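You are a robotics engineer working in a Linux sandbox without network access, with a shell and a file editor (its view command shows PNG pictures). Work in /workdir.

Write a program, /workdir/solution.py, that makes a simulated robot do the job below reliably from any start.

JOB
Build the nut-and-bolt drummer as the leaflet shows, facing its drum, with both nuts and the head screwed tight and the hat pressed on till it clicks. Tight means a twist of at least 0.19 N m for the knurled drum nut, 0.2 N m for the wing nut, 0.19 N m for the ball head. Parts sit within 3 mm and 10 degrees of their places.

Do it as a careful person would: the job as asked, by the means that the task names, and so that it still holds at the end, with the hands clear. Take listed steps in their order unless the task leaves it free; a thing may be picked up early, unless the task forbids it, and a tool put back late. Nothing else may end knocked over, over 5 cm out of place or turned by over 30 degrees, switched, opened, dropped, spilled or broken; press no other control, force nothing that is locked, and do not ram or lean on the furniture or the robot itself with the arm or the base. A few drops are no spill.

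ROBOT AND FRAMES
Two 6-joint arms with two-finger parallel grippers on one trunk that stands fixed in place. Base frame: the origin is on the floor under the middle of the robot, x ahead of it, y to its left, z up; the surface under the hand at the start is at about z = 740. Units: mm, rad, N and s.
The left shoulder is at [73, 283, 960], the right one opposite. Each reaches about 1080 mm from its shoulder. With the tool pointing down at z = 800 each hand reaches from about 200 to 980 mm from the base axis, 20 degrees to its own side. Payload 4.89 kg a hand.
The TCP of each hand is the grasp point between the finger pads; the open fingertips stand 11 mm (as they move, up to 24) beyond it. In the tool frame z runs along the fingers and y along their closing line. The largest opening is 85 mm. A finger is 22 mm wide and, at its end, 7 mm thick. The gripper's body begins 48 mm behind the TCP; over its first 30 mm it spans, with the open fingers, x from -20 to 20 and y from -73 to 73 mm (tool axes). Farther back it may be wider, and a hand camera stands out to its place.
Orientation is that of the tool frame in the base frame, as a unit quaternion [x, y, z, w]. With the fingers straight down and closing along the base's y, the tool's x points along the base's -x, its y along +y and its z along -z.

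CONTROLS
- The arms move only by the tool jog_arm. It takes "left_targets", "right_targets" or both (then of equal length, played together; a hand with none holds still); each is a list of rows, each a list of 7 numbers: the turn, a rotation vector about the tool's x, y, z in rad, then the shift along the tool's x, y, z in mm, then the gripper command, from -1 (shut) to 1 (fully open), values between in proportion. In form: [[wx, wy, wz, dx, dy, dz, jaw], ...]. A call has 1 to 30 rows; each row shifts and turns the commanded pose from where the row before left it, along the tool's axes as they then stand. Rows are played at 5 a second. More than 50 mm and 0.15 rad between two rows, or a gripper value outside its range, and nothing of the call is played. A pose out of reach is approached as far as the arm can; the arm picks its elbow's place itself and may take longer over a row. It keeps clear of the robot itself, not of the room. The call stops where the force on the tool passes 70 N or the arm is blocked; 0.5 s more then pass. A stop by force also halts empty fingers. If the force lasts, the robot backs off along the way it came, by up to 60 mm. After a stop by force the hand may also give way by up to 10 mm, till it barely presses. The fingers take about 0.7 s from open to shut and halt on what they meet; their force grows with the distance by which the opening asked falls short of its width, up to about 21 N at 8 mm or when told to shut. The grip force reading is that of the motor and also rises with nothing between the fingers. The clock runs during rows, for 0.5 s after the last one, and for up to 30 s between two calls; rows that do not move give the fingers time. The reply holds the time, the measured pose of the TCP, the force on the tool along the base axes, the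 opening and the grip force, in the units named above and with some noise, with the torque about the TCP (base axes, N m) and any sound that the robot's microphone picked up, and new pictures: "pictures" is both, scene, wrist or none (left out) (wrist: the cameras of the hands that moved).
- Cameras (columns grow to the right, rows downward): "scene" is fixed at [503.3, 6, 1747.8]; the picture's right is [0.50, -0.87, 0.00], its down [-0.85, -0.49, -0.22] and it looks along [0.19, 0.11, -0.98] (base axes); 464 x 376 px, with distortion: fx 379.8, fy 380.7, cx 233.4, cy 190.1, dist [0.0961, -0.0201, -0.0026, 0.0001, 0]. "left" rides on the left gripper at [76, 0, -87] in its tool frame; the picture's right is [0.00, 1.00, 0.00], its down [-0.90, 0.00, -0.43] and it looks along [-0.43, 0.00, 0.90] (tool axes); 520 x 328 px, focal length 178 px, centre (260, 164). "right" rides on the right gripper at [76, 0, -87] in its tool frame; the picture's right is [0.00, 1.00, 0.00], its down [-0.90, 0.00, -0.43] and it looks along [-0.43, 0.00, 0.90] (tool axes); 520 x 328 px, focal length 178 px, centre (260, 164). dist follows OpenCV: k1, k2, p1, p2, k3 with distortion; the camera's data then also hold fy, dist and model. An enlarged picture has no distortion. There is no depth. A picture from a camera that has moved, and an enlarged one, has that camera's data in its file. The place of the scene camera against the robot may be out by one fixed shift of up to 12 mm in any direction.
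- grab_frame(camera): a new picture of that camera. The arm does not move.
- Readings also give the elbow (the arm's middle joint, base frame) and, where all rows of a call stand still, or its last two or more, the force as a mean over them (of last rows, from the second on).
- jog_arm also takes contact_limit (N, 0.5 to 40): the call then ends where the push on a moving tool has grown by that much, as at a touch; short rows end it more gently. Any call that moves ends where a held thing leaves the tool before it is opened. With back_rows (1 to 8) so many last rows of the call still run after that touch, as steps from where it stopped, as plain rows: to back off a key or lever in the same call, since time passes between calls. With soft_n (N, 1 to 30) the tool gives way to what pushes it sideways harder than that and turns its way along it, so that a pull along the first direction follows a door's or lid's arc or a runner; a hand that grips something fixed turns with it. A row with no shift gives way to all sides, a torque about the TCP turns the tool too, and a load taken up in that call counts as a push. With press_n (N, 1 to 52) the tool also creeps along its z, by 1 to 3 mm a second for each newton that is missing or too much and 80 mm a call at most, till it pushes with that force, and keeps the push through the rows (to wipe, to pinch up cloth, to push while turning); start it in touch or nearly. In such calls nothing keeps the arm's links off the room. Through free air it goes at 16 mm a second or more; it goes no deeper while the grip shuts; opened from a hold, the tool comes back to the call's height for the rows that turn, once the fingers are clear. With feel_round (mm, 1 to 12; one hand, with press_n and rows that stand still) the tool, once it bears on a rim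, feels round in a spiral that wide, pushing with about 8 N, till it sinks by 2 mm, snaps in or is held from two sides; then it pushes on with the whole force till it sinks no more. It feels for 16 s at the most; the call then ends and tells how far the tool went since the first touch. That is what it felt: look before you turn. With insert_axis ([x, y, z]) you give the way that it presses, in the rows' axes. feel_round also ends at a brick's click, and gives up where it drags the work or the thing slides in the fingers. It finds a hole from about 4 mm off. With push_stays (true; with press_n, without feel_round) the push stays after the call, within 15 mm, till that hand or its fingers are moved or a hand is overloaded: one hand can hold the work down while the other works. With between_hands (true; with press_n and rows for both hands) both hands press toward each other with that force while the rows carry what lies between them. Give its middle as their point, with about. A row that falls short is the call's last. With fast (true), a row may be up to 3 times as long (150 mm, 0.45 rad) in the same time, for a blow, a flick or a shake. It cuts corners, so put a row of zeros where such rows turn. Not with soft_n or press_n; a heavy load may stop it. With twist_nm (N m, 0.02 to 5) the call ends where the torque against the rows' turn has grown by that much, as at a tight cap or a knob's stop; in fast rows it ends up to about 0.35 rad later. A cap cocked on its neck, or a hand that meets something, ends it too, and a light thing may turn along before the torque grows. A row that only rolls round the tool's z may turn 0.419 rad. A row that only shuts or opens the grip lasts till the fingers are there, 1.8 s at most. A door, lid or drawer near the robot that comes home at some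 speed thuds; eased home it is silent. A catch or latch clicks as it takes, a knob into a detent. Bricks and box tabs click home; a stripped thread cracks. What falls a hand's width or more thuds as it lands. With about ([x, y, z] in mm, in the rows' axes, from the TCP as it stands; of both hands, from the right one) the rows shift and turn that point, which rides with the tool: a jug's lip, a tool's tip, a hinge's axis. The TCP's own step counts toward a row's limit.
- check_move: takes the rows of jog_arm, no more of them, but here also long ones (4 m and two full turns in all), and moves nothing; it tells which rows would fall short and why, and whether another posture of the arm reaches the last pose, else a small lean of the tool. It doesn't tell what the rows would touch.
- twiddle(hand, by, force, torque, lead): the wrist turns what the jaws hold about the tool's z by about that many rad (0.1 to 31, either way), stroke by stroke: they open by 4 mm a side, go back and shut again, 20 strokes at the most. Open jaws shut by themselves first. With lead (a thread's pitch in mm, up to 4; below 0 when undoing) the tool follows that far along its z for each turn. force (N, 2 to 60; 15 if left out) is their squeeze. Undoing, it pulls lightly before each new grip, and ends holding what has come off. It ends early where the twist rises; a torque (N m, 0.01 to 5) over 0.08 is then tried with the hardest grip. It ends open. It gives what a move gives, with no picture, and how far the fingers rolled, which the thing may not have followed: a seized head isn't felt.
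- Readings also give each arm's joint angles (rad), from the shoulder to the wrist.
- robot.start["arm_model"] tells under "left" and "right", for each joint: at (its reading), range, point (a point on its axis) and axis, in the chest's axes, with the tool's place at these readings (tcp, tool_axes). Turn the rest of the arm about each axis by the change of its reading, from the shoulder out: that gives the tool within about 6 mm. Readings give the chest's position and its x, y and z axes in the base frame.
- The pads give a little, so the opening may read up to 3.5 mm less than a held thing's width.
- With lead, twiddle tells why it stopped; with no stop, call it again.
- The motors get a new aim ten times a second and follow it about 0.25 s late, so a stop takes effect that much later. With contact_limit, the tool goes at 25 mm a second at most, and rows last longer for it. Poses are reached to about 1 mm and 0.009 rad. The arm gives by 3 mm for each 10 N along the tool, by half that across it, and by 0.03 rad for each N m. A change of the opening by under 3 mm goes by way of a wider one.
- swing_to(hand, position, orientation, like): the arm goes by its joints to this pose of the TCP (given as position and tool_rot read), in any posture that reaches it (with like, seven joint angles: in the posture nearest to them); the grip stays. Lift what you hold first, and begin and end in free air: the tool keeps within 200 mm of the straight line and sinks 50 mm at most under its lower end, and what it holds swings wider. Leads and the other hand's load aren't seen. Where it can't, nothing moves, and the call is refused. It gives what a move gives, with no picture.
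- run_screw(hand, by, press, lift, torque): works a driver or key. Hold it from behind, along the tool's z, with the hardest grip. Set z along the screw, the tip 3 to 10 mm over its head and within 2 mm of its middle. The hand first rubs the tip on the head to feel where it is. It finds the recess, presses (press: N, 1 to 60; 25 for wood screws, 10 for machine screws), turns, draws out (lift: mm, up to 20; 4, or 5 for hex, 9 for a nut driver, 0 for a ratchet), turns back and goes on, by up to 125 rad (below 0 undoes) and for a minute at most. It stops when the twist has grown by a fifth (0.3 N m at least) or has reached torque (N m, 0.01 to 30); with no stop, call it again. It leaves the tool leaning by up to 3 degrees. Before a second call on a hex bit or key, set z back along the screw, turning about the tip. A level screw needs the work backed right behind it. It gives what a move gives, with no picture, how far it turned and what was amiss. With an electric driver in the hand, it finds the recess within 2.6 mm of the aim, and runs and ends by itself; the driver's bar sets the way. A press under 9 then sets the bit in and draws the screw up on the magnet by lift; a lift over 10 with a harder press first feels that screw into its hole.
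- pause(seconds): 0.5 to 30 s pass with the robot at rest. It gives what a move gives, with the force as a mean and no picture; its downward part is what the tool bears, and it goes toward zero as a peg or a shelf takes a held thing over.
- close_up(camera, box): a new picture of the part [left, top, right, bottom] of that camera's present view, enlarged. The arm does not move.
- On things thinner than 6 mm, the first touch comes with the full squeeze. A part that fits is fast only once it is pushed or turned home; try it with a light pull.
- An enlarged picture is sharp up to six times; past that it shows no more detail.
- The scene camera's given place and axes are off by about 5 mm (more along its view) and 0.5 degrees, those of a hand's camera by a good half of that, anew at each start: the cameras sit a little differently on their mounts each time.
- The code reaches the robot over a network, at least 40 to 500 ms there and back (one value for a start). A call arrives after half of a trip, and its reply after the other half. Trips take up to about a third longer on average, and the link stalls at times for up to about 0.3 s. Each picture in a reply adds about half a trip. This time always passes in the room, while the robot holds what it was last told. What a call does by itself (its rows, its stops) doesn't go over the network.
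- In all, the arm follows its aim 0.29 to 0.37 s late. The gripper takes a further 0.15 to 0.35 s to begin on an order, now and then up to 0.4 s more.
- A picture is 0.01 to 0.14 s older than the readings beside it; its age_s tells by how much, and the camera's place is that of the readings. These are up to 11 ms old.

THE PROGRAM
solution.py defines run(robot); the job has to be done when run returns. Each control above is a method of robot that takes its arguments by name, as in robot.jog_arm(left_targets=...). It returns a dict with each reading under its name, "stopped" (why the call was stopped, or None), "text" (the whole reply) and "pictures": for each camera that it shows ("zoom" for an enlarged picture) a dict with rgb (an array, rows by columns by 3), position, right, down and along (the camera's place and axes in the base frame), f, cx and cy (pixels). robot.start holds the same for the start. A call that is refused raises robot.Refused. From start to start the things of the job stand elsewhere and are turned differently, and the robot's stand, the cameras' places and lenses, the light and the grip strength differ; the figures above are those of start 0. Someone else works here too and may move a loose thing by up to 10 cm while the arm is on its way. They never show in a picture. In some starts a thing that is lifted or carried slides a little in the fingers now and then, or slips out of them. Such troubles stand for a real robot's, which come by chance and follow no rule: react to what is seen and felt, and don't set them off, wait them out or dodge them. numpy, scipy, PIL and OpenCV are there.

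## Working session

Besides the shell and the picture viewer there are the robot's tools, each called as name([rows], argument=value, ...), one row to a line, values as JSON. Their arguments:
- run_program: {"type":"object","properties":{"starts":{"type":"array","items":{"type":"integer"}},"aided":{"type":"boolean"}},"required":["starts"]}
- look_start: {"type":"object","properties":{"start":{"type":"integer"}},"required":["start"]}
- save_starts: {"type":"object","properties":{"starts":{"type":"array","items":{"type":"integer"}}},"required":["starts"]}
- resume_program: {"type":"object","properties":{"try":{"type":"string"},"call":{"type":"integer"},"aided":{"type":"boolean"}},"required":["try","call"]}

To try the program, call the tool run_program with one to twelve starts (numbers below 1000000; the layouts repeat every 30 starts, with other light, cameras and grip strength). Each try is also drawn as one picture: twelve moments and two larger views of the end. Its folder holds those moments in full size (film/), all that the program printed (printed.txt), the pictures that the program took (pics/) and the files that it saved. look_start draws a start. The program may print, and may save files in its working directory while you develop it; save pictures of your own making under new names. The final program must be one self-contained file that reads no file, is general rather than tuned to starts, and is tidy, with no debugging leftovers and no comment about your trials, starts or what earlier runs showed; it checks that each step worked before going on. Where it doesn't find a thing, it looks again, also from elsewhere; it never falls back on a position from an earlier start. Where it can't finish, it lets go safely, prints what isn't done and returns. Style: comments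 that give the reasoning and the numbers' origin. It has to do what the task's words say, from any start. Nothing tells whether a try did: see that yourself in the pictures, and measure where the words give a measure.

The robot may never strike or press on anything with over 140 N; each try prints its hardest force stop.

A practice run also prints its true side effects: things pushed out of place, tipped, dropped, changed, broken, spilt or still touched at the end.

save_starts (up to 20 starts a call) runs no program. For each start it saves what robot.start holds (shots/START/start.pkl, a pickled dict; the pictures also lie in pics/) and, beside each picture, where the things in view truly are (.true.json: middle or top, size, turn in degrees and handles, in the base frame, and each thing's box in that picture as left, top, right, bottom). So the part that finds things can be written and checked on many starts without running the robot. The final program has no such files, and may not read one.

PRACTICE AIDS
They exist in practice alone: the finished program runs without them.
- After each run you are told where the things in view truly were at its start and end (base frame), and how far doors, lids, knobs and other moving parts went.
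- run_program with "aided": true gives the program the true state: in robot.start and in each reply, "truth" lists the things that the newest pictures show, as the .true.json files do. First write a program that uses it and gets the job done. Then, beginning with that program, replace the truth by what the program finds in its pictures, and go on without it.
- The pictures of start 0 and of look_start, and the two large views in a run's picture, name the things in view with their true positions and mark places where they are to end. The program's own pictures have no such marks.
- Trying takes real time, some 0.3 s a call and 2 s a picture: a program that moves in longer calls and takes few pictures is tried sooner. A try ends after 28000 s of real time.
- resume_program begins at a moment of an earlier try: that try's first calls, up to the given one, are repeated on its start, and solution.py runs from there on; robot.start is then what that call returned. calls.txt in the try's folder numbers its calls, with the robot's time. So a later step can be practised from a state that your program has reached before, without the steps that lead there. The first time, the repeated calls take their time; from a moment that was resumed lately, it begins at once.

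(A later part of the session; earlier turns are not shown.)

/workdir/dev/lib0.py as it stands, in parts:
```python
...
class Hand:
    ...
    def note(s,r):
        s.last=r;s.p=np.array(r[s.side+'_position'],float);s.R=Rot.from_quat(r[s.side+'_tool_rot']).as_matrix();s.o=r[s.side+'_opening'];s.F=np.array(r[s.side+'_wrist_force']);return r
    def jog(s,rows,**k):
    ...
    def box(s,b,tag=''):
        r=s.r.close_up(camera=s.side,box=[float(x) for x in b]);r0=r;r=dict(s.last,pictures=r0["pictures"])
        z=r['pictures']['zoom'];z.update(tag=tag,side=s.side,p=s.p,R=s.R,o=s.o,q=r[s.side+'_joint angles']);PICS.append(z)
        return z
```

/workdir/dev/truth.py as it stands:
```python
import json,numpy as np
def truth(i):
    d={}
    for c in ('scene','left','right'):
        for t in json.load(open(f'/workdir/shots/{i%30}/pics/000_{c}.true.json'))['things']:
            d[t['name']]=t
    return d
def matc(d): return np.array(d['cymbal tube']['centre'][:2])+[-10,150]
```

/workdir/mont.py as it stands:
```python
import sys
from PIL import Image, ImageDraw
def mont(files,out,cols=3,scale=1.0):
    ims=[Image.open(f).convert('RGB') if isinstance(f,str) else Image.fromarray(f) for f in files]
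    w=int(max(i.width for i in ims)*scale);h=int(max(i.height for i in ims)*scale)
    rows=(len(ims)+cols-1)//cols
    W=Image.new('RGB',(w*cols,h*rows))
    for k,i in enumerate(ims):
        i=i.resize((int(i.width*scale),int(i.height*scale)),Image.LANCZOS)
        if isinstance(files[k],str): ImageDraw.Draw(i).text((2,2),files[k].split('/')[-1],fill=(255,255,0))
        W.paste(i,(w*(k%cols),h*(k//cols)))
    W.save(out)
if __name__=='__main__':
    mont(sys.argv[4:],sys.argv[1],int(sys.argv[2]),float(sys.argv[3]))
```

```bash
cd /workdir; sed -n '23,49p' runs/006_start17/log.txt | cut -c1-110 | awk 'NR%2==0'; echo; tail -75 runs/006_start1/log.txt | grep ^go | cut -c1-100; python3 - <<'E'
import pickle,sys
sys.path.insert(0,'/workdir')
from mont import mont
P=pickle.load(open('/workdir/runs/006_start1/pics.pkl','rb'))
mont([P[i]['rgb'] for i in (0,3,6,9,1,4,7,10,24,26,27,29)],'/tmp/a.png',4,.9)
mont([p['rgb'] for p in P[30:46]],'/tmp/b.png',4,.9)
mont([p['rgb'] for p in P[46:62]],'/tmp/c.png',4,.9)
E
```

```text
go left 7 p [427.1 327.7 877.4] err [-1.35  0.7  -0.04] [ 0.0023 -0.0021  0.0068] None o 85.0 F [-0.5 -0.2 -0.
go left 7 p [780.5 321.  931.8] err [-0.87  1.   -0.45] [0.0042 0.0011 0.0058] None o 85.0 F [0.9 0.5 0.2] t 6
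go left 7 p [624.2 320.  874.6] err [-0.25  0.    0.16] [0.0047 0.0037 0.0054] None o 85.0 F [ 0.4  0.3 -0.5] 
go left 7 p [779.4 213.7 933.7] err [-0.97  0.7  -0.55] [ 0.0042 -0.0029  0.0058] None o 85.0 F [-0.1  0.4  0.
go left 7 p [623.3 213.2 875. ] err [-0.15  0.2  -1.44] [ 0.0072 -0.0002  0.004 ] None o 85.0 F [ 0.1 -0.7  0.
go left 7 p [531.1   1.7 921.8] err [-0.27 -0.3  -1.45] [ 0.0061 -0.0009  0.0018] None o 85.0 F [ 0.1  0.7 -0.
go left 7 p [374.    1.2 863.5] err [-0.45 -0.8  -1.94] [0.0091 0.0017 0.0046] None o 85.0 F [ 0.7  0.  -0.1] 
go left 10 p [526.7 261.  925.7] err [-0.67  0.    0.45] [ 0.0082 -0.0029  0.0037] None o 85.0 F [-0.3 -0.6  0
go left 7 p [394.6 284.7 872.2] err [24.15 23.7   4.76] [-0.0324  0.0589 -0.1937] None o 85.0 F [ 0.8 -0.5 -0.
go left 7 p [525.9  98.5 929.5] err [-5.47 -2.5   1.25] [-0.0317  0.0596 -0.1932] None o 85.0 F [ 0.1 -0.2  0.
go left 7 p [369.6 127.7 880.6] err [-4.85 26.7  10.16] [-0.0285  0.0632 -0.1926] None o 85.0 F [ 0.8  0.8 -0.
go left 9 p [ 756.  -102.1  927.3] err [-40.37 -49.1   -8.95] [-0.0316  0.0596 -0.1912] None o 85.0 F [-0.3 -0
go left 7 p [599.1 -74.2 879.2] err [-40.35 -21.2    0.76] [-0.0305  0.0632 -0.1931] None o 85.0 F [ 0.7  0.6 

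go left 7 p [803.  211.3 934.9] err [-2.37  0.3  -1.35] [ 0.008   0.0011 -0.0003] None o 85.1 F [-0.
go left 7 p [753.8 309.8 898.2] err [-2.52  1.29  0.58] [ 0.0112 -0.003   0.0056] None o 85.1 F [ 0.
go left 7 p [646.5 212.1 876.9] err [-1.95  1.1  -1.54] [ 0.0116 -0.0002  0.0032] None o 85.1 F [-0.
go left 7 p [754.9 116.1 895.5] err [-1.42  2.61 -2.12] [0.0103 0.0011 0.005 ] None o 85.1 F [-0.3  
go left 9 p [429.  230.4 937.6] err [-1.   0.4 -2.4] [ 0.008 -0.006  0.002] None o 85.1 F [0.4 0.1 0
go left 4 p [427.7 232.4 789.1] err [-2.3  2.4 -0.9] [0.008 0.    0.002] None o 85.1 F [ 0.5  0.5 -0
go left 1 p [427.3 231.8 788.8] err [-2.7  1.8 -1.2] [ 0.008 -0.002  0.002] None o 85.1 F [-0.3 -0.3
go left 1 p [427.3 231.8 788.8] err [-2.7  1.8 -1.2] [ 0.008 -0.002  0.002] None o 85.1 F [ 0.1  0.2
go left 1 p [427.3 231.8 788.8] err [-2.7  1.8 -1.2] [ 0.008 -0.002  0.002] None o 85.1 F [-0.4  0. 
go left 1 p [427.3 231.8 788.8] err [-3.   1.8 -1.2] [ 0.008 -0.002  0.002] None o 85.1 F [0.3 0.5 1
go left 1 p [428.1 231.9 788.9] err [-2.5  1.9 -1.1] [ 0.008 -0.002  0.004] None o 85.1 F [ 0.8  0. 
go left 1 p [428.4 231.4 788.9] err [-2.5  1.4 -1.1] [ 0.008 -0.002  0.004] None o 85.1 F [-0.2  0.2
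go left 1 p [428.4 231.4 788.9] err [-2.5  1.1 -1.1] [ 0.008 -0.002  0.004] None o 85.1 F [0.4 0.3 0
go left 1 p [427.9 232.4 789.9] err [-3.   1.8 -0.1] [ 0.008 -0.002  0.004] None o 85.1 F [-0.1  0.3
go left 1 p [428.1 232.2 789.7] err [-2.8  1.3 -0.3] [ 0.008 -0.002  0.004] None o 85.1 F [ 0.6 -0.6
go left 1 p [428.1 232.3 789.7] err [-2.5  1.7 -0.6] [ 0.008 -0.002  0.004] None o 85.1 F [ 0.6 -0.2
go left 1 p [428.1 232.3 789.7] err [-2.2  2.  -0.9] [ 0.008 -0.002  0.004] None o 85.1 F [-1.  -0.5
go left 1 p [428.1 232.3 789.7] err [-1.9  2.3 -1.2] [ 0.008 -0.002  0.004] None o 85.1 F [-0.1 -0.1
go left 1 p [428.1 232.3 789.7] err [-1.9  2.3 -1.2] [ 0.008 -0.002  0.004] None o 85.1 F [ 0.7  0. 
go left 1 p [428.2 232.1 769.3] err [-1.8  2.1 -0.7] [0.008 0.    0.004] None o 85.1 F [-0.2  0.2  0
go left 25 p [428.2 232.4 751.4] err [-1.8  2.4  6.4] [0.006 0.    0.004] stopped in row 22 (left ha
go left 1 p [427.5 233.1 751.4] err [-2.5  3.1  6.4] [ 0.008 -0.002  0.004] None o 85.1 F [ 0.4 -0.4
go left 1 p [429.8 228.8 779.5] err [-0.2 -1.2 -0.5] [ 0.008 -0.002  0.002] None o 85.1 F [-0.1  0.2
go left 1 p [429.7 228.9 779.4] err [-0.3 -1.1 -0.6] [ 0.008 -0.002  0.002] None o 47.4 F [-0.2  0.6
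go left 1 p [429.7 229.6 770.2] err [-0.3 -0.4  0.2] [ 0.008 -0.002  0.004] None o 47.4 F [-0.4  0.4
go left 25 p [430.3 229.1 761.5] err [ 0.3 -0.9 16.5] [0.006 0.    0.002] stopped in row 11 (left ha
go left 1 p [430.3 229.1 761.6] err [ 0.3 -0.9 16.6] [ 0.008 -0.002  0.002] None o 47.4 F [-0.3 -1.2
go left 1 p [429.4 230.  780.2] err [-0.6  0.   0.2] [ 0.008 -0.002  0.004] None o 47.4 F [ 0.  -0.6
go left 1 p [429.4 230.  780.2] err [-0.6  0.   0.2] [ 0.008 -0.002  0.004] None o 25.4 F [ 0.  -0.3
go left 1 p [429.9 229.8 769.9] err [-0.1 -0.2 -0.1] [ 0.008 -0.002  0.004] None o 25.4 F [-0.8  0.1
go left 25 p [429.7 229.9 763.9] err [-0.3 -0.1 18.9] [0.006 0.    0.002] stopped in row 9 (left han
go left 1 p [429.7 229.9 763.9] err [-0.3 -0.1 18.9] [ 0.008 -0.002  0.004] None o 25.4 F [ 0.8 -0.5
go left 1 p [429.4 230.1 780.6] err [-0.6  0.1  0.6] [ 0.008 -0.002  0.002] None o 25.4 F [0.7 0.2 0
go left 1 p [429.4 230.1 780.6] err [-0.6  0.1  0.6] [ 0.008 -0.002  0.002] None o 0.0 F [ 0.1  0.8 
go left 1 p [429.9 229.9 770.7] err [-0.1 -0.1  0.7] [ 0.008 -0.002  0.004] None o 0.0 F [-0.3  0.1 
go left 25 p [430.2 229.8 764. ] err [ 0.2 -0.2 19. ] [ 0.008 -0.002  0.002] stopped in row 9 (left 
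go left 1 p [430.2 229.8 764. ] err [ 0.2 -0.2 19. ] [ 0.008 -0.002  0.002] None o 0.0 F [ 0.6 -0.3 
go left 1 p [430.6 230.7 779.8] err [ 0.6  0.7 -0.2] [ 0.008 -0.002  0.002] None o 0.0 F [-0.2  0.5 
go left 4 p [429.5 227.6 939.9] err [-0.5 -2.4 -0.1] [ 0.008 -0.004  0.004] None o 0.0 F [ 0.6 -0.2 
```

View /tmp/a.png

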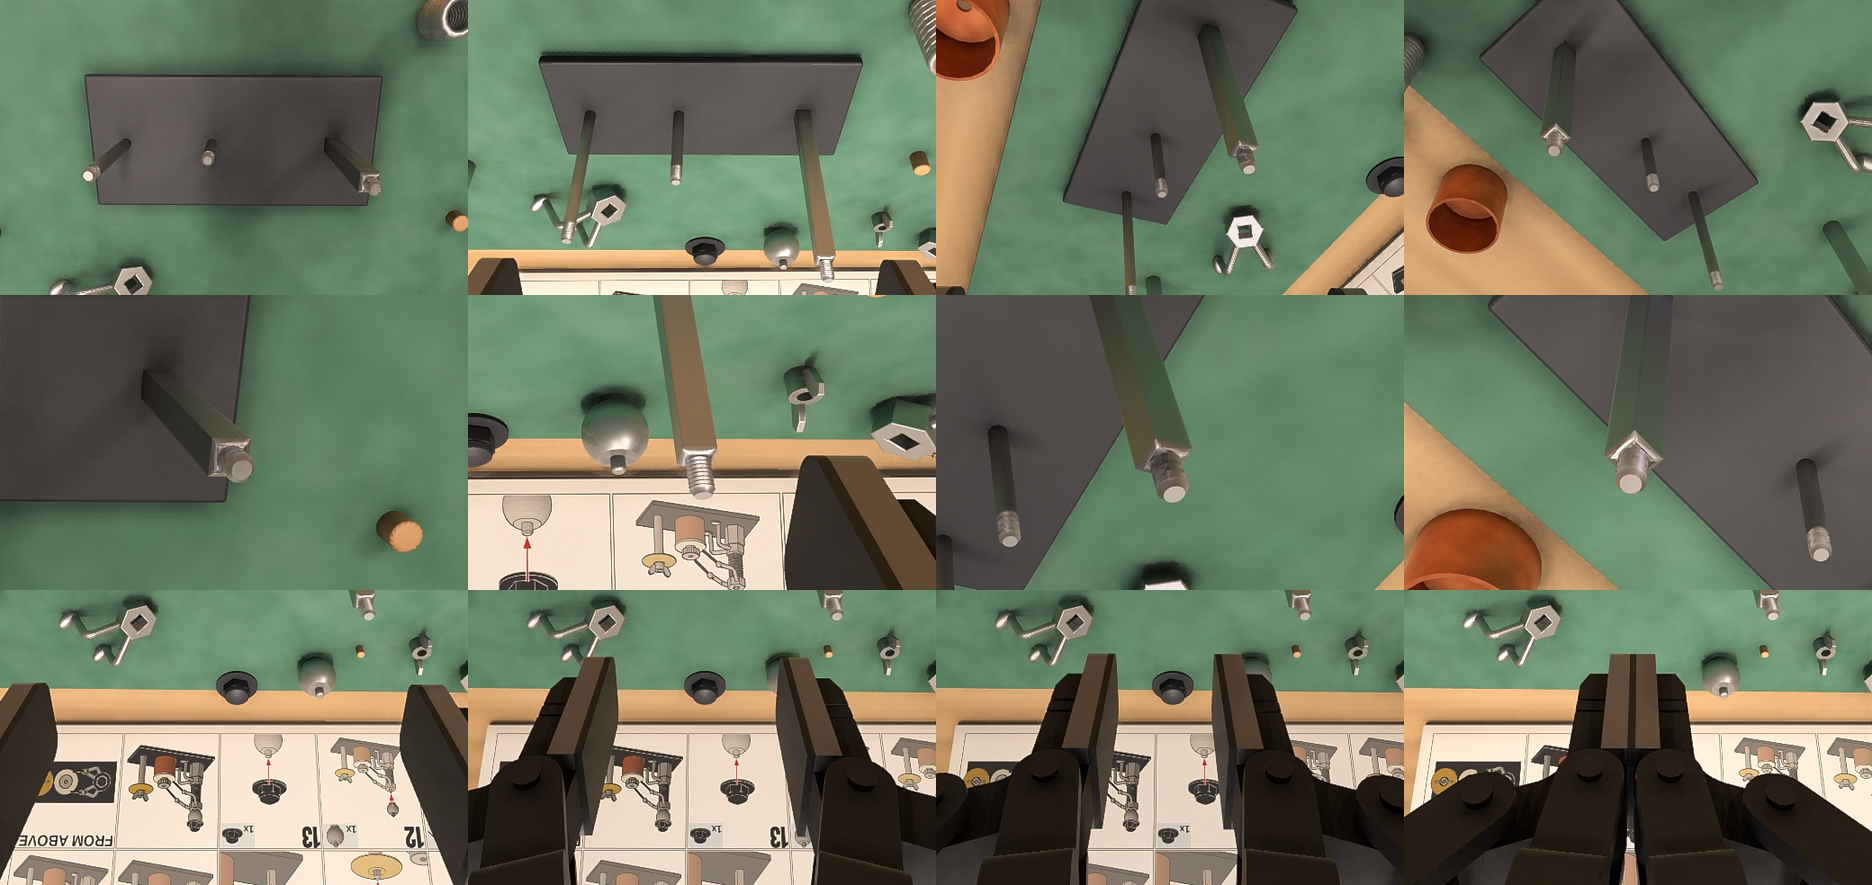

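View /tmp/b.png

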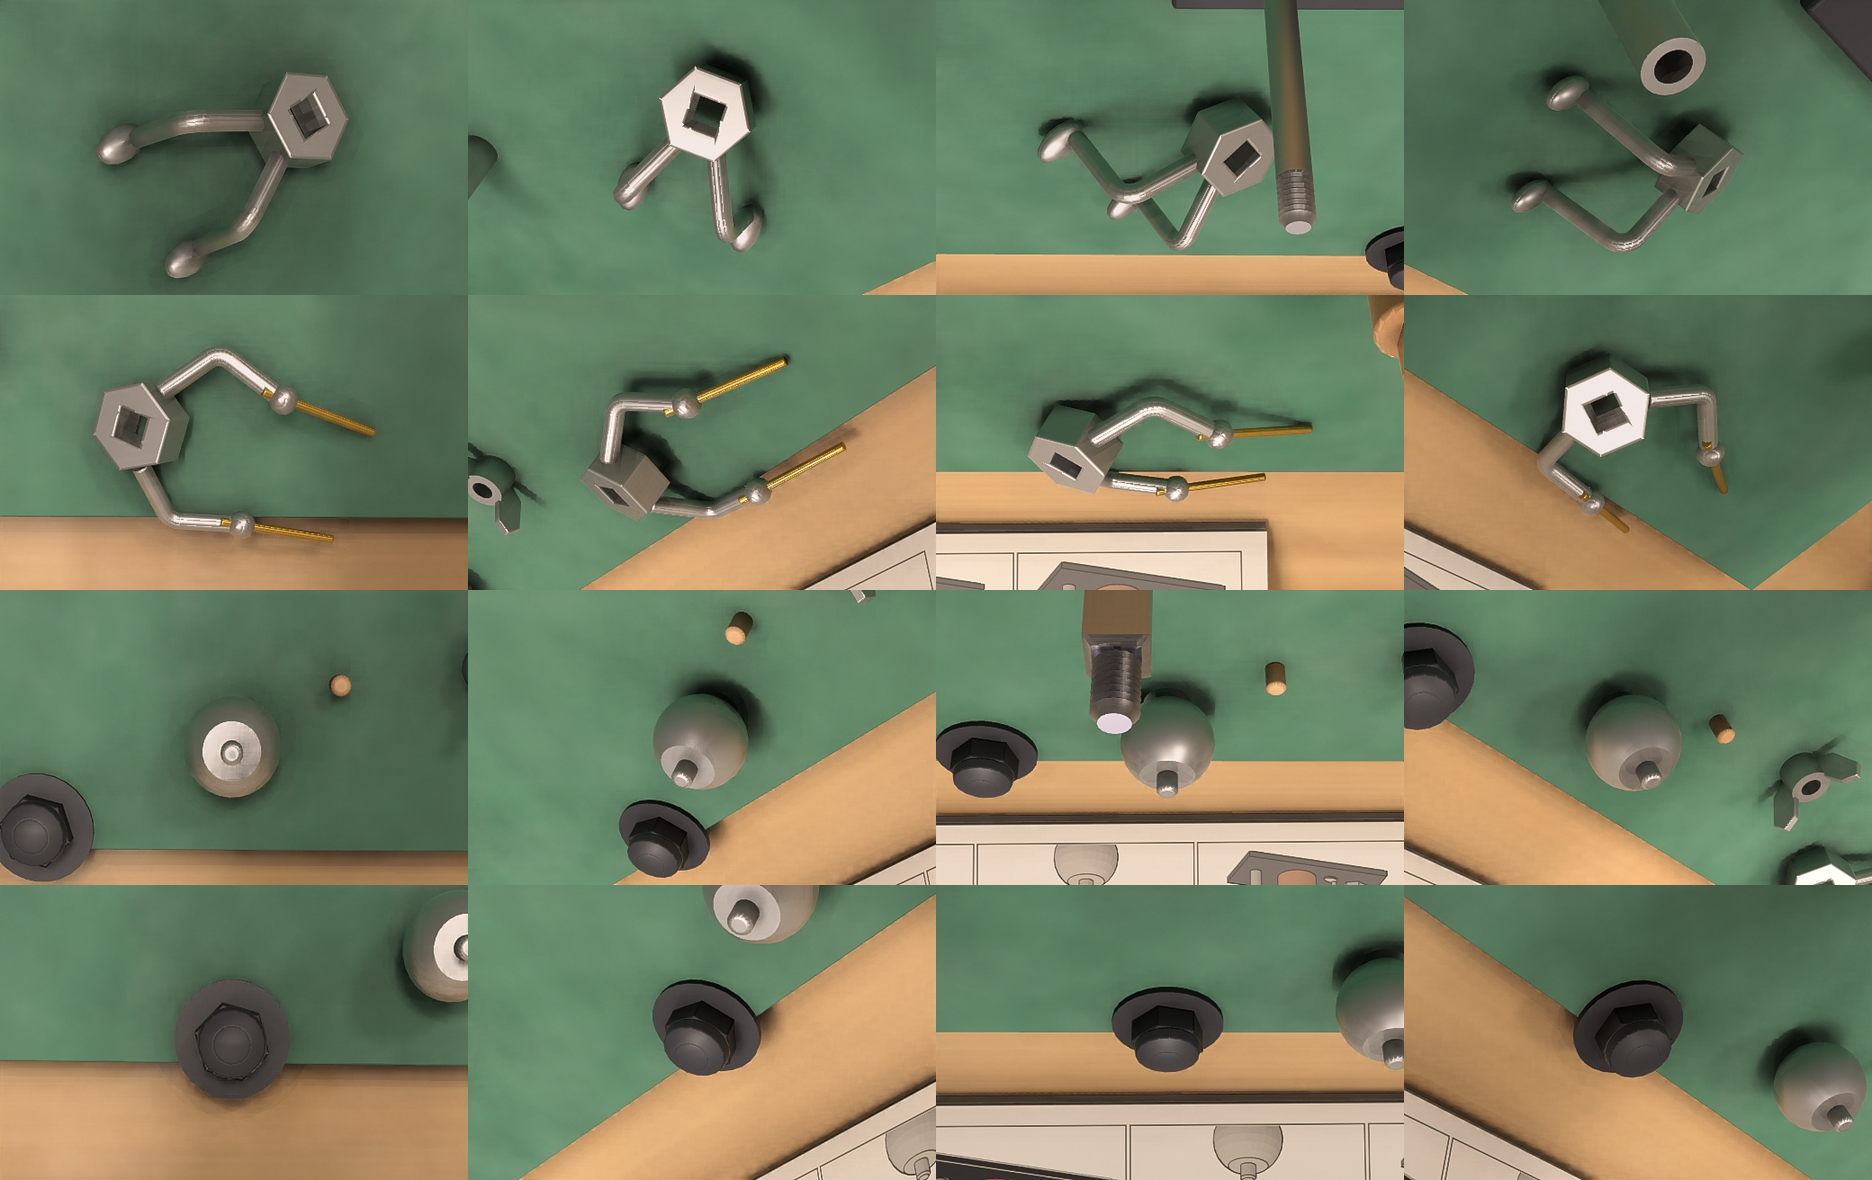

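View /tmp/c.png

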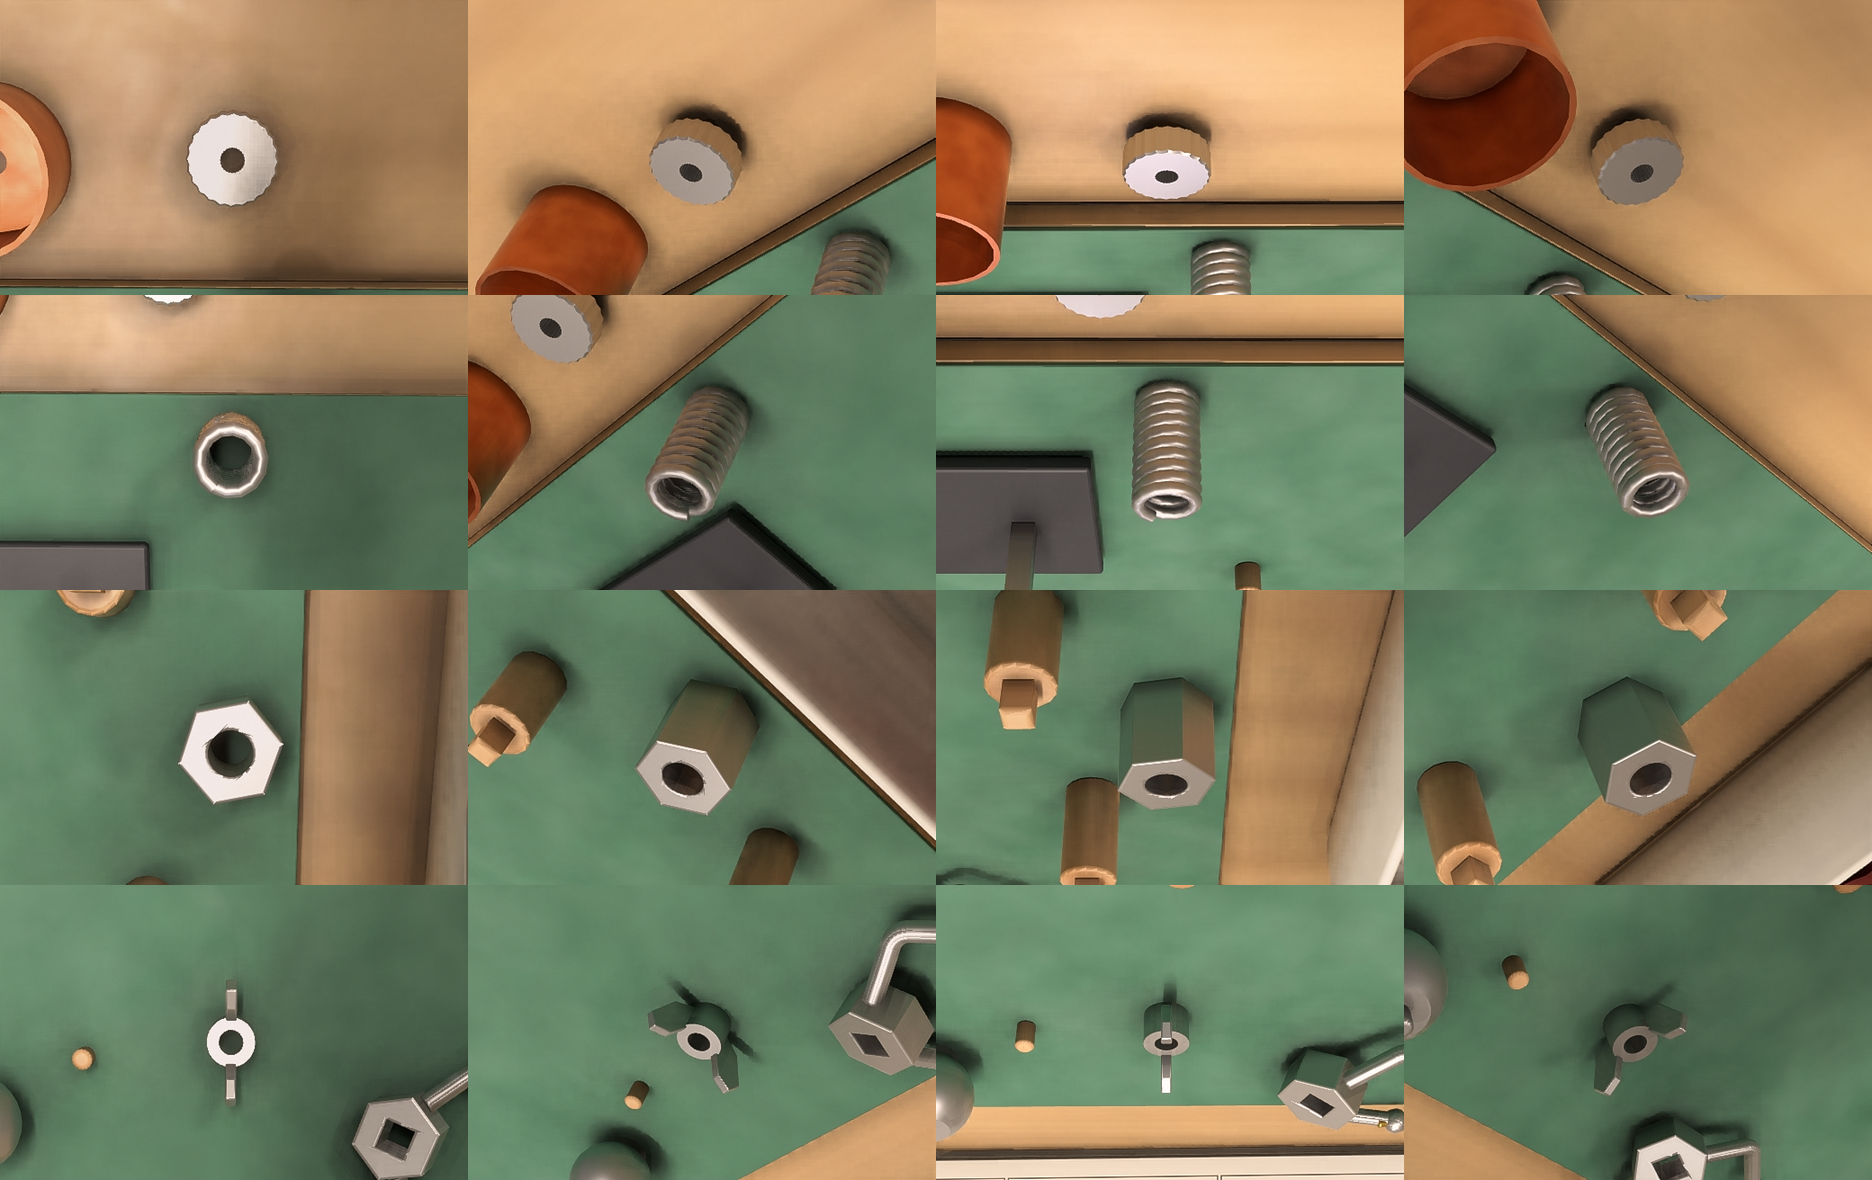

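```bash
mkdir -p /workdir/src; cd /workdir; cat > src/a_geometry.py <<'E'
import itertools
from functools import cached_property

import cv2
import numpy as np
from scipy.optimize import linear_sum_assignment
from scipy.spatial import ConvexHull
from scipy.spatial.transform import Rotation

# ----------------------------------------------------------------------------
# Rigid motions. A pose is a 4 x 4 matrix; lengths are in mm, angles in rad.
# ----------------------------------------------------------------------------

X, Y, Z = np.eye(3)
DEG = np.pi / 180


def unit(v):
    v = np.asarray(v, float)
    return v / (np.linalg.norm(v, axis=-1, keepdims=True) + 1e-12)


def dot(a, b):
    return np.einsum("...i,...i->...", a, b)


def pose(rotation=np.eye(3), position=(0, 0, 0)):
    T = np.eye(4)
    T[:3, :3], T[:3, 3] = rotation, position
    return T


def shift(v):
    return pose(position=v)


def turn(rotvec):
    return pose(cv2.Rodrigues(np.asarray(rotvec, float))[0])


def inverse(T):
    return pose(T[:3, :3].T, -T[:3, :3].T @ T[:3, 3])


def apply(T, points):
    return np.asarray(points) @ T[:3, :3].T + T[:3, 3]


def rotvec_of(T):
    return Rotation.from_matrix(T[:3, :3]).as_rotvec()


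def turn_about(point, rotvec):
    return shift(point) @ turn(rotvec) @ shift(-np.asarray(point))


def angle(a, b):
    return np.arccos(np.clip(dot(unit(a), unit(b)), -1, 1))


def square_to(v):
    """Some unit vector at right angles to v."""
    return unit(np.cross(v, X if abs(unit(v)[0]) < 0.8 else Y))


def swing(a, b):
    """The rotation vector of the shortest turn from direction a to direction b."""
    axis = np.cross(unit(a), unit(b))
    return angle(a, b) * (unit(axis) if np.linalg.norm(axis) > 1e-9 else square_to(a))


def heading(azimuth, tilt=np.pi / 2):
    """The unit vector that leans from the vertical by tilt toward azimuth."""
    return np.array([np.cos(azimuth) * np.sin(tilt), np.sin(azimuth) * np.sin(tilt), np.cos(tilt)])


def sphere_points(n):
    """n directions spread evenly (a Fibonacci spiral)."""
    k = np.arange(n) + 0.5
    return heading(k * np.pi * (3 - 5 ** 0.5), np.arccos(1 - 2 * k / n)).T


def lattice(*axes):
    return np.stack(np.meshgrid(*axes, indexing="ij"), -1).reshape(-1, len(axes))

E
cat > src/b_shape.py <<'E'

# ----------------------------------------------------------------------------
# Shapes: solids that know which of their edges a camera sees.
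# ----------------------------------------------------------------------------

def polygon_depth(points, polygon):
    """How far 2-D points lie inside a polygon (below 0: outside)."""
    nearest = np.full(len(points), np.inf)
    inside = np.zeros(len(points), bool)
    for a, b in zip(polygon, np.roll(polygon, -1, 0)):
        d, e = points - a, b - a
        t = np.clip(d @ e / (e @ e + 1e-12), 0, 1)
        nearest = np.minimum(nearest, np.hypot(*(d - t[:, None] * e).T))
        if e[1]:
            inside ^= ((d[:, 1] < 0) != (d[:, 1] < e[1])) & (d[:, 0] < d[:, 1] * e[0] / e[1])
    return np.where(inside, nearest, -nearest)


def regular(n, across_flats):
    """A regular polygon with a flat facing +x."""
    return heading((np.arange(n) + 0.5) * 2 * np.pi / n, np.full(n, np.pi / 2))[:2].T \
        * across_flats / 2 / np.cos(np.pi / n)


def rectangle(x0, x1, y0, y1):
    return np.array([(x0, y0), (x1, y0), (x1, y1), (x0, y1)], float)


class Shape:
    """A union of simple solids, less its bores.

    Sharp edges are kept as sample points. Round surfaces are kept as rings
    and balls, since their outline depends on where the camera is.
    """

    def __init__(self, spacing=1.0, voxel=0.5):
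        self.spacing, self.voxel = spacing, voxel
        self.creases = np.zeros((0, 7))     # point, tangent, length
        self.rings = np.zeros((0, 9))       # centre, axis, radius, flare, length
        self.balls = []                     # centre, half axes, lowest z, highest z
        self.solids, self.bores = [], []    # depth functions
        self.extremes = []

    def _samples(self, length):
        n = max(1, int(length / self.spacing + 0.437))
        return (np.arange(n)[:, None] + 0.5) / n, length / n

    @staticmethod
    def _grown(table, t, *columns):
        return np.vstack([table, np.hstack([c + 0 * t for c in columns])])

    def line(self, a, b):
        a, b = np.array(a, float), np.array(b, float)
        t, step = self._samples(np.linalg.norm(b - a))
        self.creases = self._grown(self.creases, t, a + t * (b - a), unit(b - a), step)
        return self

    def circle(self, centre, radius):
        t, step = self._samples(2 * np.pi * radius)
        out = np.cos(2 * np.pi * t) * X + np.sin(2 * np.pi * t) * Y
        self.creases = self._grown(self.creases, t, centre + radius * out, np.cross(Z, out), step)
        return self

    def _cone(self, a, b, ra, rb):
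        length = np.linalg.norm(b - a)
        t, step = self._samples(np.hypot(length, rb - ra))
        self.rings = self._grown(self.rings, t, a + t * (b - a), unit(b - a),
                                 ra + t * (rb - ra), (rb - ra) / length, step)

    def lathe(self, profile, at=(0, 0)):
        """A solid turned about a vertical axis; profile lists (radius, z) from the bottom up."""
        foot = np.array([*at, 0.0])
        path = np.array([(0, profile[0][1]), *profile, (0, profile[-1][1])], float)
        for before, here, after in zip(path, path[1:], path[2:]):
            if angle(here - before, after - here) > 35 * DEG:
                self.circle(foot + here[1] * Z, here[0])
            if after[1] > here[1]:
                self._cone(foot + here[1] * Z, foot + after[1] * Z, here[0], after[0])
        section = np.vstack([path[1:-1], path[-2:0:-1] * (-1, 1)])
        self.solids.append(lambda p: polygon_depth(
            np.c_[np.hypot(*(p - foot)[:, :2].T), p[:, 2]], section))
        self.extremes += [foot + (r, r, z) for r, z in section]
        return self

    def prism(self, polygon, z0, z1, frame=np.eye(4), bore=False):
        """A polygon drawn out along the z of frame; as a bore it is cut out instead."""
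        polygon = np.array(polygon, float)
        for a, b in zip(polygon, np.roll(polygon, -1, 0)):
            low, high, low_next, high_next = apply(frame, [(*a, z0), (*a, z1), (*b, z0), (*b, z1)])
            self.line(low, low_next).line(high, high_next)
            if not bore:
                self.line(low, high)
                self.extremes += [low, high]

        def depth(p):
            p = apply(inverse(frame), p)
            along = np.minimum(p[:, 2] - z0, z1 - p[:, 2]) + (5 if bore else 0)
            return np.minimum(polygon_depth(p[:, :2], polygon), along)
        (self.bores if bore else self.solids).append(depth)
        return self

    def drill(self, diameter, z0, z1):
        """A round hole along z, right through."""
        self.bores.append(lambda p: diameter / 2 - np.hypot(p[:, 0], p[:, 1]))
        return self.circle(z0 * Z, diameter / 2).circle(z1 * Z, diameter / 2)

    def wire(self, path, radius):
        path = np.array(path, float)
        for a, b in zip(path, path[1:]):
            self._cone(a, b, radius, radius)

            def depth(p, a=a, e=b - a):
                t = np.clip((p - a) @ e / (e @ e), 0, 1)
                return radius - np.linalg.norm(p - a - t[:, None] * e, axis=1)
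            self.solids.append(depth)
        self.extremes += [path.min(0) - radius, path.max(0) + radius]
        return self

    def ball(self, centre, half_axes, z0=-np.inf, z1=np.inf):
        """A ball or an egg, cut off flat below z0 and above z1."""
        centre, half_axes = np.array(centre, float), np.ones(3) * half_axes
        self.balls.append((centre, half_axes, z0, z1))
        self.solids.append(lambda p: np.minimum(
            (1 - np.linalg.norm((p - centre) / half_axes, axis=1)) * half_axes.min(),
            np.minimum(p[:, 2] - z0, z1 - p[:, 2])))
        self.extremes += [centre - half_axes, centre + half_axes]
        return self

    def depth(self, points):
        """How far points lie inside the material."""
        depth = np.full(len(points), -np.inf)
        for solid in self.solids:
            depth = np.maximum(depth, solid(points))
        for bore in self.bores:
            depth = np.minimum(depth, -bore(points))
        return depth

    @cached_property
    def grid(self):
        """The corner and the depths of a voxel grid with an empty border."""
        low = np.min(self.extremes, 0) - 2 * self.voxel
        axes = [np.arange(a, b + 3 * self.voxel, self.voxel)
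                for a, b in zip(low, np.max(self.extremes, 0))]
        return low, self.depth(lattice(*axes)).reshape([len(a) for a in axes]).astype(np.float32)

    @cached_property
    def skin(self):
        """Points all over the surface."""
        low, depth = self.grid
        return low + self.voxel * np.argwhere((depth > -0.3 * self.voxel) & (depth < 0.7 * self.voxel))

    @cached_property
    def middle(self):
        """The middle of the bounding box."""
        return (self.skin.min(0) + self.skin.max(0)) / 2

    @cached_property
    def radius(self):
        return np.linalg.norm(self.skin - self.middle, axis=1).max()

    @cached_property
    def hull(self):
        return ConvexHull(self.skin)

    def hides(self, points, eye):
        """Whether material lies between each point and the eye (all in the shape's frame)."""
        low, depth = self.grid
        size = np.array(depth.shape)
        start = ((points - low) / self.voxel + 0.5).astype(np.float32)
        way = (unit(eye - points) + 1e-6).astype(np.float32)
        # Only the stretch of each ray inside the grid is walked.
        a, b = (0.1 - start) / way, (size.astype(np.float32) - 0.1 - start) / way
        enter, leave = np.maximum(np.minimum(a, b).max(1), 0), np.maximum(a, b).min(1)
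        crosses = enter < leave
        steps = np.linspace(0, 1, 48, dtype=np.float32) ** 1.4
        t = enter[crosses, None] + (leave - enter)[crosses, None] * steps
        i, j, k = ((start[crosses, c, None] + way[crosses, c, None] * t).astype(np.int32)
                   for c in range(3))
        hidden = np.zeros(len(points), bool)
        # A ray that only grazes the surface, as at an outline, is not stopped.
        hidden[crosses] = depth.take((i * size[1] + j) * size[2] + k, mode="clip").max(1) \
            > 0.75 * self.voxel
        return hidden

    def all_edges(self, eye):
        """Rows of (point, tangent, length) for creases and outlines, hidden ones too."""
        rows = [self.creases]
        centre, axis = self.rings[:, :3], self.rings[:, 3:6]
        radius, flare, length = self.rings[:, 6:].T
        height = dot(eye - centre, axis)
        toward = eye - centre - height[:, None] * axis
        # A cone's outline is where its surface normal is square to the line of sight.
        cos = (radius + flare * height) / (np.linalg.norm(toward, axis=1) + 1e-9)
        toward = unit(toward)
        aside = np.cross(axis, toward) * np.sqrt(np.clip(1 - cos ** 2, 0, 1))[:, None]
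        for sign in (1, -1):
            out = toward * cos[:, None] + sign * aside
            rows.append(np.c_[centre + radius[:, None] * out, unit(axis + flare[:, None] * out),
                              length][abs(cos) < 1])
        for centre, half_axes, z0, z1 in self.balls:
            e = (eye - centre) / half_axes
            t, step = self._samples(2 * np.pi * half_axes.mean())
            u = square_to(e)
            v = np.cross(unit(e), u)
            cos, sin = np.cos(2 * np.pi * t), np.sin(2 * np.pi * t)
            p = centre + half_axes * (e / (e @ e) + (cos * u + sin * v) * np.sqrt(1 - 1 / (e @ e)))
            rows.append(np.c_[p, unit(half_axes * (cos * v - sin * u)), step + 0 * t]
                        [(p[:, 2] > z0) & (p[:, 2] < z1)])
        return np.vstack(rows)

    def edges(self, eye):
        rows = self.all_edges(eye)
        return rows[~self.hides(rows[:, :3], eye)]

E
cat > src/d_vision.py <<'E'

# ----------------------------------------------------------------------------
# Fitting shapes to pictures. The steel mirrors whatever it lies on, so its
# colour tells little; its edges, seen from several sides, fix its pose.
# ----------------------------------------------------------------------------

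# Mixes relative changes of R, G and B into brightness and two colour contrasts.
# Colour counts more, because shadows change the brightness alone.
CONTRASTS = np.array([[1 / 3, 1.2, 0], [1 / 3, -1.2, 0.9], [1 / 3, 0, -0.9]], np.float32)
DARK = 20.0     # grey levels added before dividing, so that grain in the dark is no edge


class View:
    """A picture with the pose of its camera and the things known to block its sight."""

    def __init__(self, picture, correction=np.eye(4), blockers=()):
        self.rgb = np.asarray(picture["rgb"], np.float32)
        axes = np.column_stack([picture[k] for k in ("right", "down", "along")])
        self.given = pose(Rotation.from_matrix(axes).as_matrix(), picture["position"])
        self.camera = self.given @ correction
        self.f = picture["f"]
        self.centre = np.array([picture["cx"], picture["cy"]]) - 0.5    # to array indices
        self.size = np.array(self.rgb.shape[1::-1])
        self.blockers = list(blockers)      # (shape, pose)
        self._blurred = {}

    @property
    def eye(self):
        return self.camera[:3, 3]

    def blurred(self, sigma):
        sigma = max(0.8, round(sigma * 2) / 2)
        if sigma not in self._blurred:
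            self._blurred[sigma] = cv2.GaussianBlur(self.rgb, (0, 0), sigma)
        return self._blurred[sigma]

    def project(self, points):
        """Pixels and depths of points."""
        q = (points - self.eye) @ self.camera[:3, :3]
        depth = np.maximum(q[..., 2], 1e-3)
        return self.centre + self.f * q[..., :2] / depth[..., None], depth

    def ground(self, pixels, z):
        """Where the rays through pixels meet the level z."""
        rays = np.c_[(pixels - self.centre) / self.f, np.ones(len(pixels))] @ self.camera[:3, :3].T
        return self.eye + rays * ((z - self.eye[2]) / np.minimum(rays[:, 2:], -1e-3))

    def shows(self, points):
        pixels, _ = self.project(points)
        shown = ((pixels > 2) & (pixels < self.size - 3)).all(1)
        for shape, T in self.blockers:
            back = inverse(T)
            shown[shown] = ~shape.hides(apply(back, points[shown]), apply(back, self.eye))
        return shown

    def trace(self, points, tangents, lengths):
        """For edge samples: pixel, normal in the picture, mm per pixel, length as seen."""
        pixels, depth = self.project(points)
        along = (self.project(points + 0.01 * tangents)[0] - pixels) * 100
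        scale = depth / self.f
        seen = lengths * np.linalg.norm(along, axis=-1) * scale
        return pixels, unit(along)[..., ::-1] * (1, -1), scale, seen

    def outline(self, shape, T):
        """The edge points of the shape at pose T that this view shows, and their trace."""
        rows = shape.edges(apply(inverse(T), self.eye))
        points = apply(T, rows[:, :3])
        shown = self.shows(points)
        return points[shown], *self.trace(points[shown], rows[shown, 3:6] @ T[:3, :3].T, rows[shown, 6])

    def contrast(self, pixels, normals, offsets, sigma):
        """The height of the step in the picture, as a share, at offsets along the normals."""
        step = offsets[1] - offsets[0]
        wider = np.r_[offsets[0] - step, offsets, offsets[-1] + step]
        where = (pixels[:, None] + normals[:, None] * wider[:, None]).astype(np.float32)
        colours = cv2.remap(self.blurred(sigma), where, None, cv2.INTER_LINEAR,
                            borderMode=cv2.BORDER_REPLICATE)
        slope = (colours[:, 2:] - colours[:, :-2]) / (colours.mean(1, keepdims=True) + DARK) @ CONTRASTS
        # A step blurred by s pixels has the slope 1 / (2.5 s); the lens adds about 1 pixel.
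        return np.sqrt(dot(slope, slope)) * (2.5 * np.hypot(sigma, 1) / (2 * step))

    def nearest_edges(self, pixels, normals, reach):
        """For each sample the way (pixels) to the likeliest edge in reach, and the trust in it."""
        step = max(0.7, reach / 8)
        half = max(4, int(round(reach / step)))
        offsets = np.arange(-half, half + 1) * step
        height = self.contrast(pixels, normals, offsets, min(0.8 * step, 3))
        left, mid, right = height[:, :-2], height[:, 1:-1], height[:, 2:]
        # Sharpening leaves a faint echo beside a strong edge; that is no edge.
        peak = (mid >= left) & (mid > right) & (mid > 0.5 * cv2.dilate(height, np.ones((1, 9)))[:, 1:-1])
        trust = peak * mid ** 2 / (mid ** 2 + 0.15 ** 2)
        best = np.argmax(trust * np.exp(-0.5 * (offsets[1:-1] / (0.6 * half * step)) ** 2), 1)
        i = np.arange(len(best)), best
        between = 0.5 * (left[i] - right[i]) / np.minimum(left[i] - 2 * mid[i] + right[i], -1e-6)
        return offsets[best + 1] + step * np.clip(between, -0.5, 0.5), trust[i]

    def misfit(self, shape, T, reach):
        """Edge points, the direction and way (mm) each should move, and its weight."""
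        points, pixels, normals, scale, seen = self.outline(shape, T)
        if not len(points):
            return points, points, seen, seen
        reach = max(reach, 2.5 * scale.mean())
        way, trust = self.nearest_edges(pixels, normals, reach / scale.mean())
        way = way * scale
        across = np.c_[normals, -dot(normals, pixels - self.centre) / self.f] @ self.camera[:3, :3].T
        return points, across, way, seen * trust / (1 + (way / (0.3 * reach)) ** 2)


def fit(shape, T, views, reaches=(3, 3, 2, 2, 1.3, 1.3, 0.8, 0.8, 0.6), prior=None):
    """Move the shape from pose T until its edges lie on those in the views.

    Each round looks for edges within its reach (mm). A prior (pose, 6 x 6
    stiffness for turn and shift of the middle) pulls toward that pose.
    """
    damping = np.diag([0.3 * shape.radius ** 2] * 3 + [1.0] * 3) * 0.3
    for reach in reaches:
        middle = apply(T, shape.middle)
        A, b = damping.copy(), np.zeros(6)
        for view in views:
            points, across, way, weight = view.misfit(shape, T, reach)
            J = np.c_[np.cross(points - middle, across), across]
            A += J.T @ (J * weight[:, None])
            b += J.T @ (weight * way)
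        if prior is not None:
            wanted, stiffness = prior
            A += stiffness
            b += stiffness @ np.r_[rotvec_of(wanted @ inverse(T)), apply(wanted, shape.middle) - middle]
        step = np.linalg.solve(A, b)
        T = shift(step[3:]) @ turn_about(middle, step[:3]) @ T
    return T

E
cat > dev/tools.py <<'E'
import sys,glob,pickle,json,time
sys.path.insert(0,'/workdir');sys.path.insert(0,'/workdir/dev')
from mont import mont
from truth import truth,matc
for _f in sorted(glob.glob('/workdir/src/*.py')): exec(compile(open(_f).read(),_f,'exec'))
np.set_printoptions(precision=2,suppress=True,linewidth=170)
def draw(view,items,up=2,crop=None):
    im=cv2.resize(view.rgb.astype(np.uint8),None,fx=up,fy=up,interpolation=cv2.INTER_CUBIC)
    allp=[]
    for shape,T in items:
        px=view.outline(shape,T)[1];allp.append(px)
        for p in (px+.5)*up: 
            cv2.circle(im,(int(p[0]),int(p[1])),1 if up>2 else 0,(255,0,255),-1)
    if crop:
        allp=np.vstack(allp)
        c=(allp.min(0)+allp.max(0))/2*up if len(allp) else view.size/2*up
        im=cv2.getRectSubPix(im,(crop,crop),(float(int(c[0]))+.5,float(int(c[1]))+.5))
    return im
def vec6(x): return shift(x[3:])@turn(np.array(x[:3])*.01)
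def bundle(make,par,obs,poses,cams=None,reaches=(3,2,2,1,1,.7,.7,.5),fixed=(),verbose=True,pw=.05):
    """obs: (view, pose key, cam key or None). par dict. poses dict key->T, cams dict key->T (optimised)."""
    cams=cams or {}
    names=[k for k in par if k not in fixed]
    for reach in reaches:
        shape=make(**par); pert=[]
        for k in names:
            for e in (1e-3,-1e-3):
                s=make(**{**par,k:par[k]+e})
                if len(s.creases)==len(shape.creases) and len(s.rings)==len(shape.rings): break
            pert.append((s,e))
        pk=[k for k in poses if k not in fixed];ck=list(cams);n=len(names)+6*len(pk)+6*len(ck)
        A=np.eye(n)*pw;b=np.zeros(n);ss=[0,0]
        for v,p,c in obs:
            if c is not None: v.camera=v.given@cams[c]
            T=poses[p];eye=apply(inverse(T),v.eye)
            rows=shape.all_edges(eye);P=apply(T,rows[:,:3]);ok=~shape.hides(rows[:,:3],eye)&v.shows(P)
            if ok.sum()<3: continue
            P=P[ok];px,nr,sc,seen=v.trace(P,rows[ok,3:6]@T[:3,:3].T,rows[ok,6])
            r=max(reach,2.5*sc.mean())
            way,tr=v.nearest_edges(px,nr,r/sc.mean());way=way*sc
            ac=np.c_[nr,-dot(nr,px-v.centre)/v.f]@v.camera[:3,:3].T
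            w=seen*tr/(1+(way/(.3*r))**2)*np.minimum(1,(.25/sc)**2)
            J=np.zeros((len(P),n))
            for i,(s,e) in enumerate(pert):
                r2=s.all_edges(eye)
                if len(r2)==len(rows): J[:,i]=dot(ac,apply(T,r2[ok,:3])-P)/e
            if p in pk:
                i=len(names)+6*pk.index(p);J[:,i:i+3]=np.cross(P-T[:3,3],ac)@T[:3,:3]*.01;J[:,i+3:i+6]=ac@T[:3,:3]
            if c is not None:
                i=len(names)+6*len(pk)+6*ck.index(c);C=v.camera;J[:,i:i+3]=-np.cross(P-C[:3,3],ac)@C[:3,:3]*.01;J[:,i+3:i+6]=-ac@C[:3,:3]
            A+=J.T@(J*w[:,None]);b+=J.T@(w*way);ss[0]+=(w*way**2).sum();ss[1]+=w.sum()
        x=np.linalg.solve(A,b)
        for i,k in enumerate(names): par[k]+=float(np.clip(x[i],-1.5,1.5))
        for j,k in enumerate(pk): i=len(names)+6*j;poses[k]=poses[k]@vec6(x[i:i+6])
        for j,k in enumerate(ck): i=len(names)+6*len(pk)+6*j;cams[k]=cams[k]@vec6(x[i:i+6])
    if verbose:
        print('rms %.3f w %.0f'%((ss[0]/ss[1])**.5,ss[1]),{k:round(v,2) for k,v in par.items()})
        for k in pk: print(' pose',k,poses[k][:3,3],'tilt %.1f yaw %.1f'%(angle(poses[k][:3,2],Z)/DEG,np.arctan2(poses[k][1,0],poses[k][0,0])/DEG))
        for k in ck: print(' cam',k,cams[k][:3,3],rotvec_of(cams[k])/DEG)
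    return par
def tri(views,pix):
    A=np.zeros((3,3));b=np.zeros(3)
    for v,p in zip(views,pix):
        d=unit(v.camera[:3,:3]@np.r_[(np.array(p)-v.centre)/v.f,1]);M=np.eye(3)-np.outer(d,d);A+=M;b+=M@v.eye
    return np.linalg.solve(A,b)
E
cat > dev/m_base.py <<'E'
from tools import *
D={s:pickle.load(open(f'/workdir/runs/006_start{s}/pics.pkl','rb')) for s in (1,17)}
V=[View(D[1][i]) for i in (0,3,6,9)]
def q(*pts): return [((x-468*k)/.9,y/.9) for k,(x,y) in enumerate(pts)]
for p in [q((375,188),(828,276),(1248,168),(1554,150)),q((208,160),(676,181),(1162,193),(1653,187))]: print(tri(V,p))
print(tri([V[0],V[1],V[3]],[(88/.9,176/.9),((566-468)/.9,240/.9),((1719-1404)/.9,286/.9)]))
def make(hx,hy,th,xf,xd,xc,sq,hs,hf,hd,hc,r,rt,ch):
    s=Shape(2.0,1.0).prism(rectangle(-hx,hx,-hy,hy),0,th).prism(regular(4,sq)+(xf,0),th,hs)
    for x,z0,h in((xf,hs,hf),(xd,th,hd),(xc,th,hc)):
        s.spacing=1.;s.lathe([(r,z0),(r,h-ch),(rt,h)],(x,0))
    return s
par=dict(hx=80,hy=36,th=5,xf=-57,xd=12,xc=57,sq=8,hs=97,hf=106,hd=52,hc=86,r=3,rt=2,ch=1.2)
poses={1:shift([645,80,751])@turn(-Z*np.pi/2),17:shift([595,130,751])@turn(-Z*np.pi/2)}
cams={1:np.eye(4),17:np.eye(4)}
obs=[(View(p),s,s) for s in D for p in D[s] if p['tag'] in('base','post')]
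bundle(make,par,[o for o in obs if o[0].f<800],poses,cams,reaches=(8,8,6,6,4,4,3,3),fixed=list(par)+[1,17])
bundle(make,par,obs,poses,cams,reaches=(3,3,2,2,1.5,1,1,.7,.7,.5,.5))
pickle.dump(cams,open('/workdir/dev/cams.pkl','wb'))
s=make(**par)
mont([draw(obs[i][0],[(s,poses[1])]) for i in (2,3,6,7)],'/tmp/a.png',2,.9)
E
cd dev; time python3 m_base.py
```

```text
[644.5  133.2  858.92]
[644.41  67.68 808.55]
[644.81  19.91 840.86]
rms 0.639 w 2351 {'hx': 80, 'hy': 36, 'th': 5, 'xf': -57, 'xd': 12, 'xc': 57, 'sq': 8, 'hs': 97, 'hf': 106, 'hd': 52, 'hc': 86, 'r': 3, 'rt': 2, 'ch': 1.2}
 cam 1 [ 6.17  1.82 -0.56] [ 1.1  -0.82 -0.78]
 cam 17 [ 4.79  4.31 -3.79] [ 1.75 -0.71 -0.6 ]
rms 0.167 w 4917 {'hx': 81.21, 'hy': 36.17, 'th': 7.64, 'xf': -56.18, 'xd': 12.22, 'xc': 61.26, 'sq': 8.06, 'hs': 98.4, 'hf': 108.06, 'hd': 55.19, 'hc': 88.86, 'r': 2.97, 'rt': 2.04, 'ch': 1.78}
 pose 1 [644.9   79.89 753.73] tilt 0.0 yaw -89.9
 pose 17 [594.86 129.85 753.69] tilt 0.0 yaw -90.1
 cam 1 [ 1.35  0.63 -8.66] [ 0.16 -0.05 -0.32]
 cam 17 [  0.65  -0.04 -12.03] [ 0.25 -0.08 -0.07]
real	0m26.304s
user	0m47.268s
sys	0m2.586s
```

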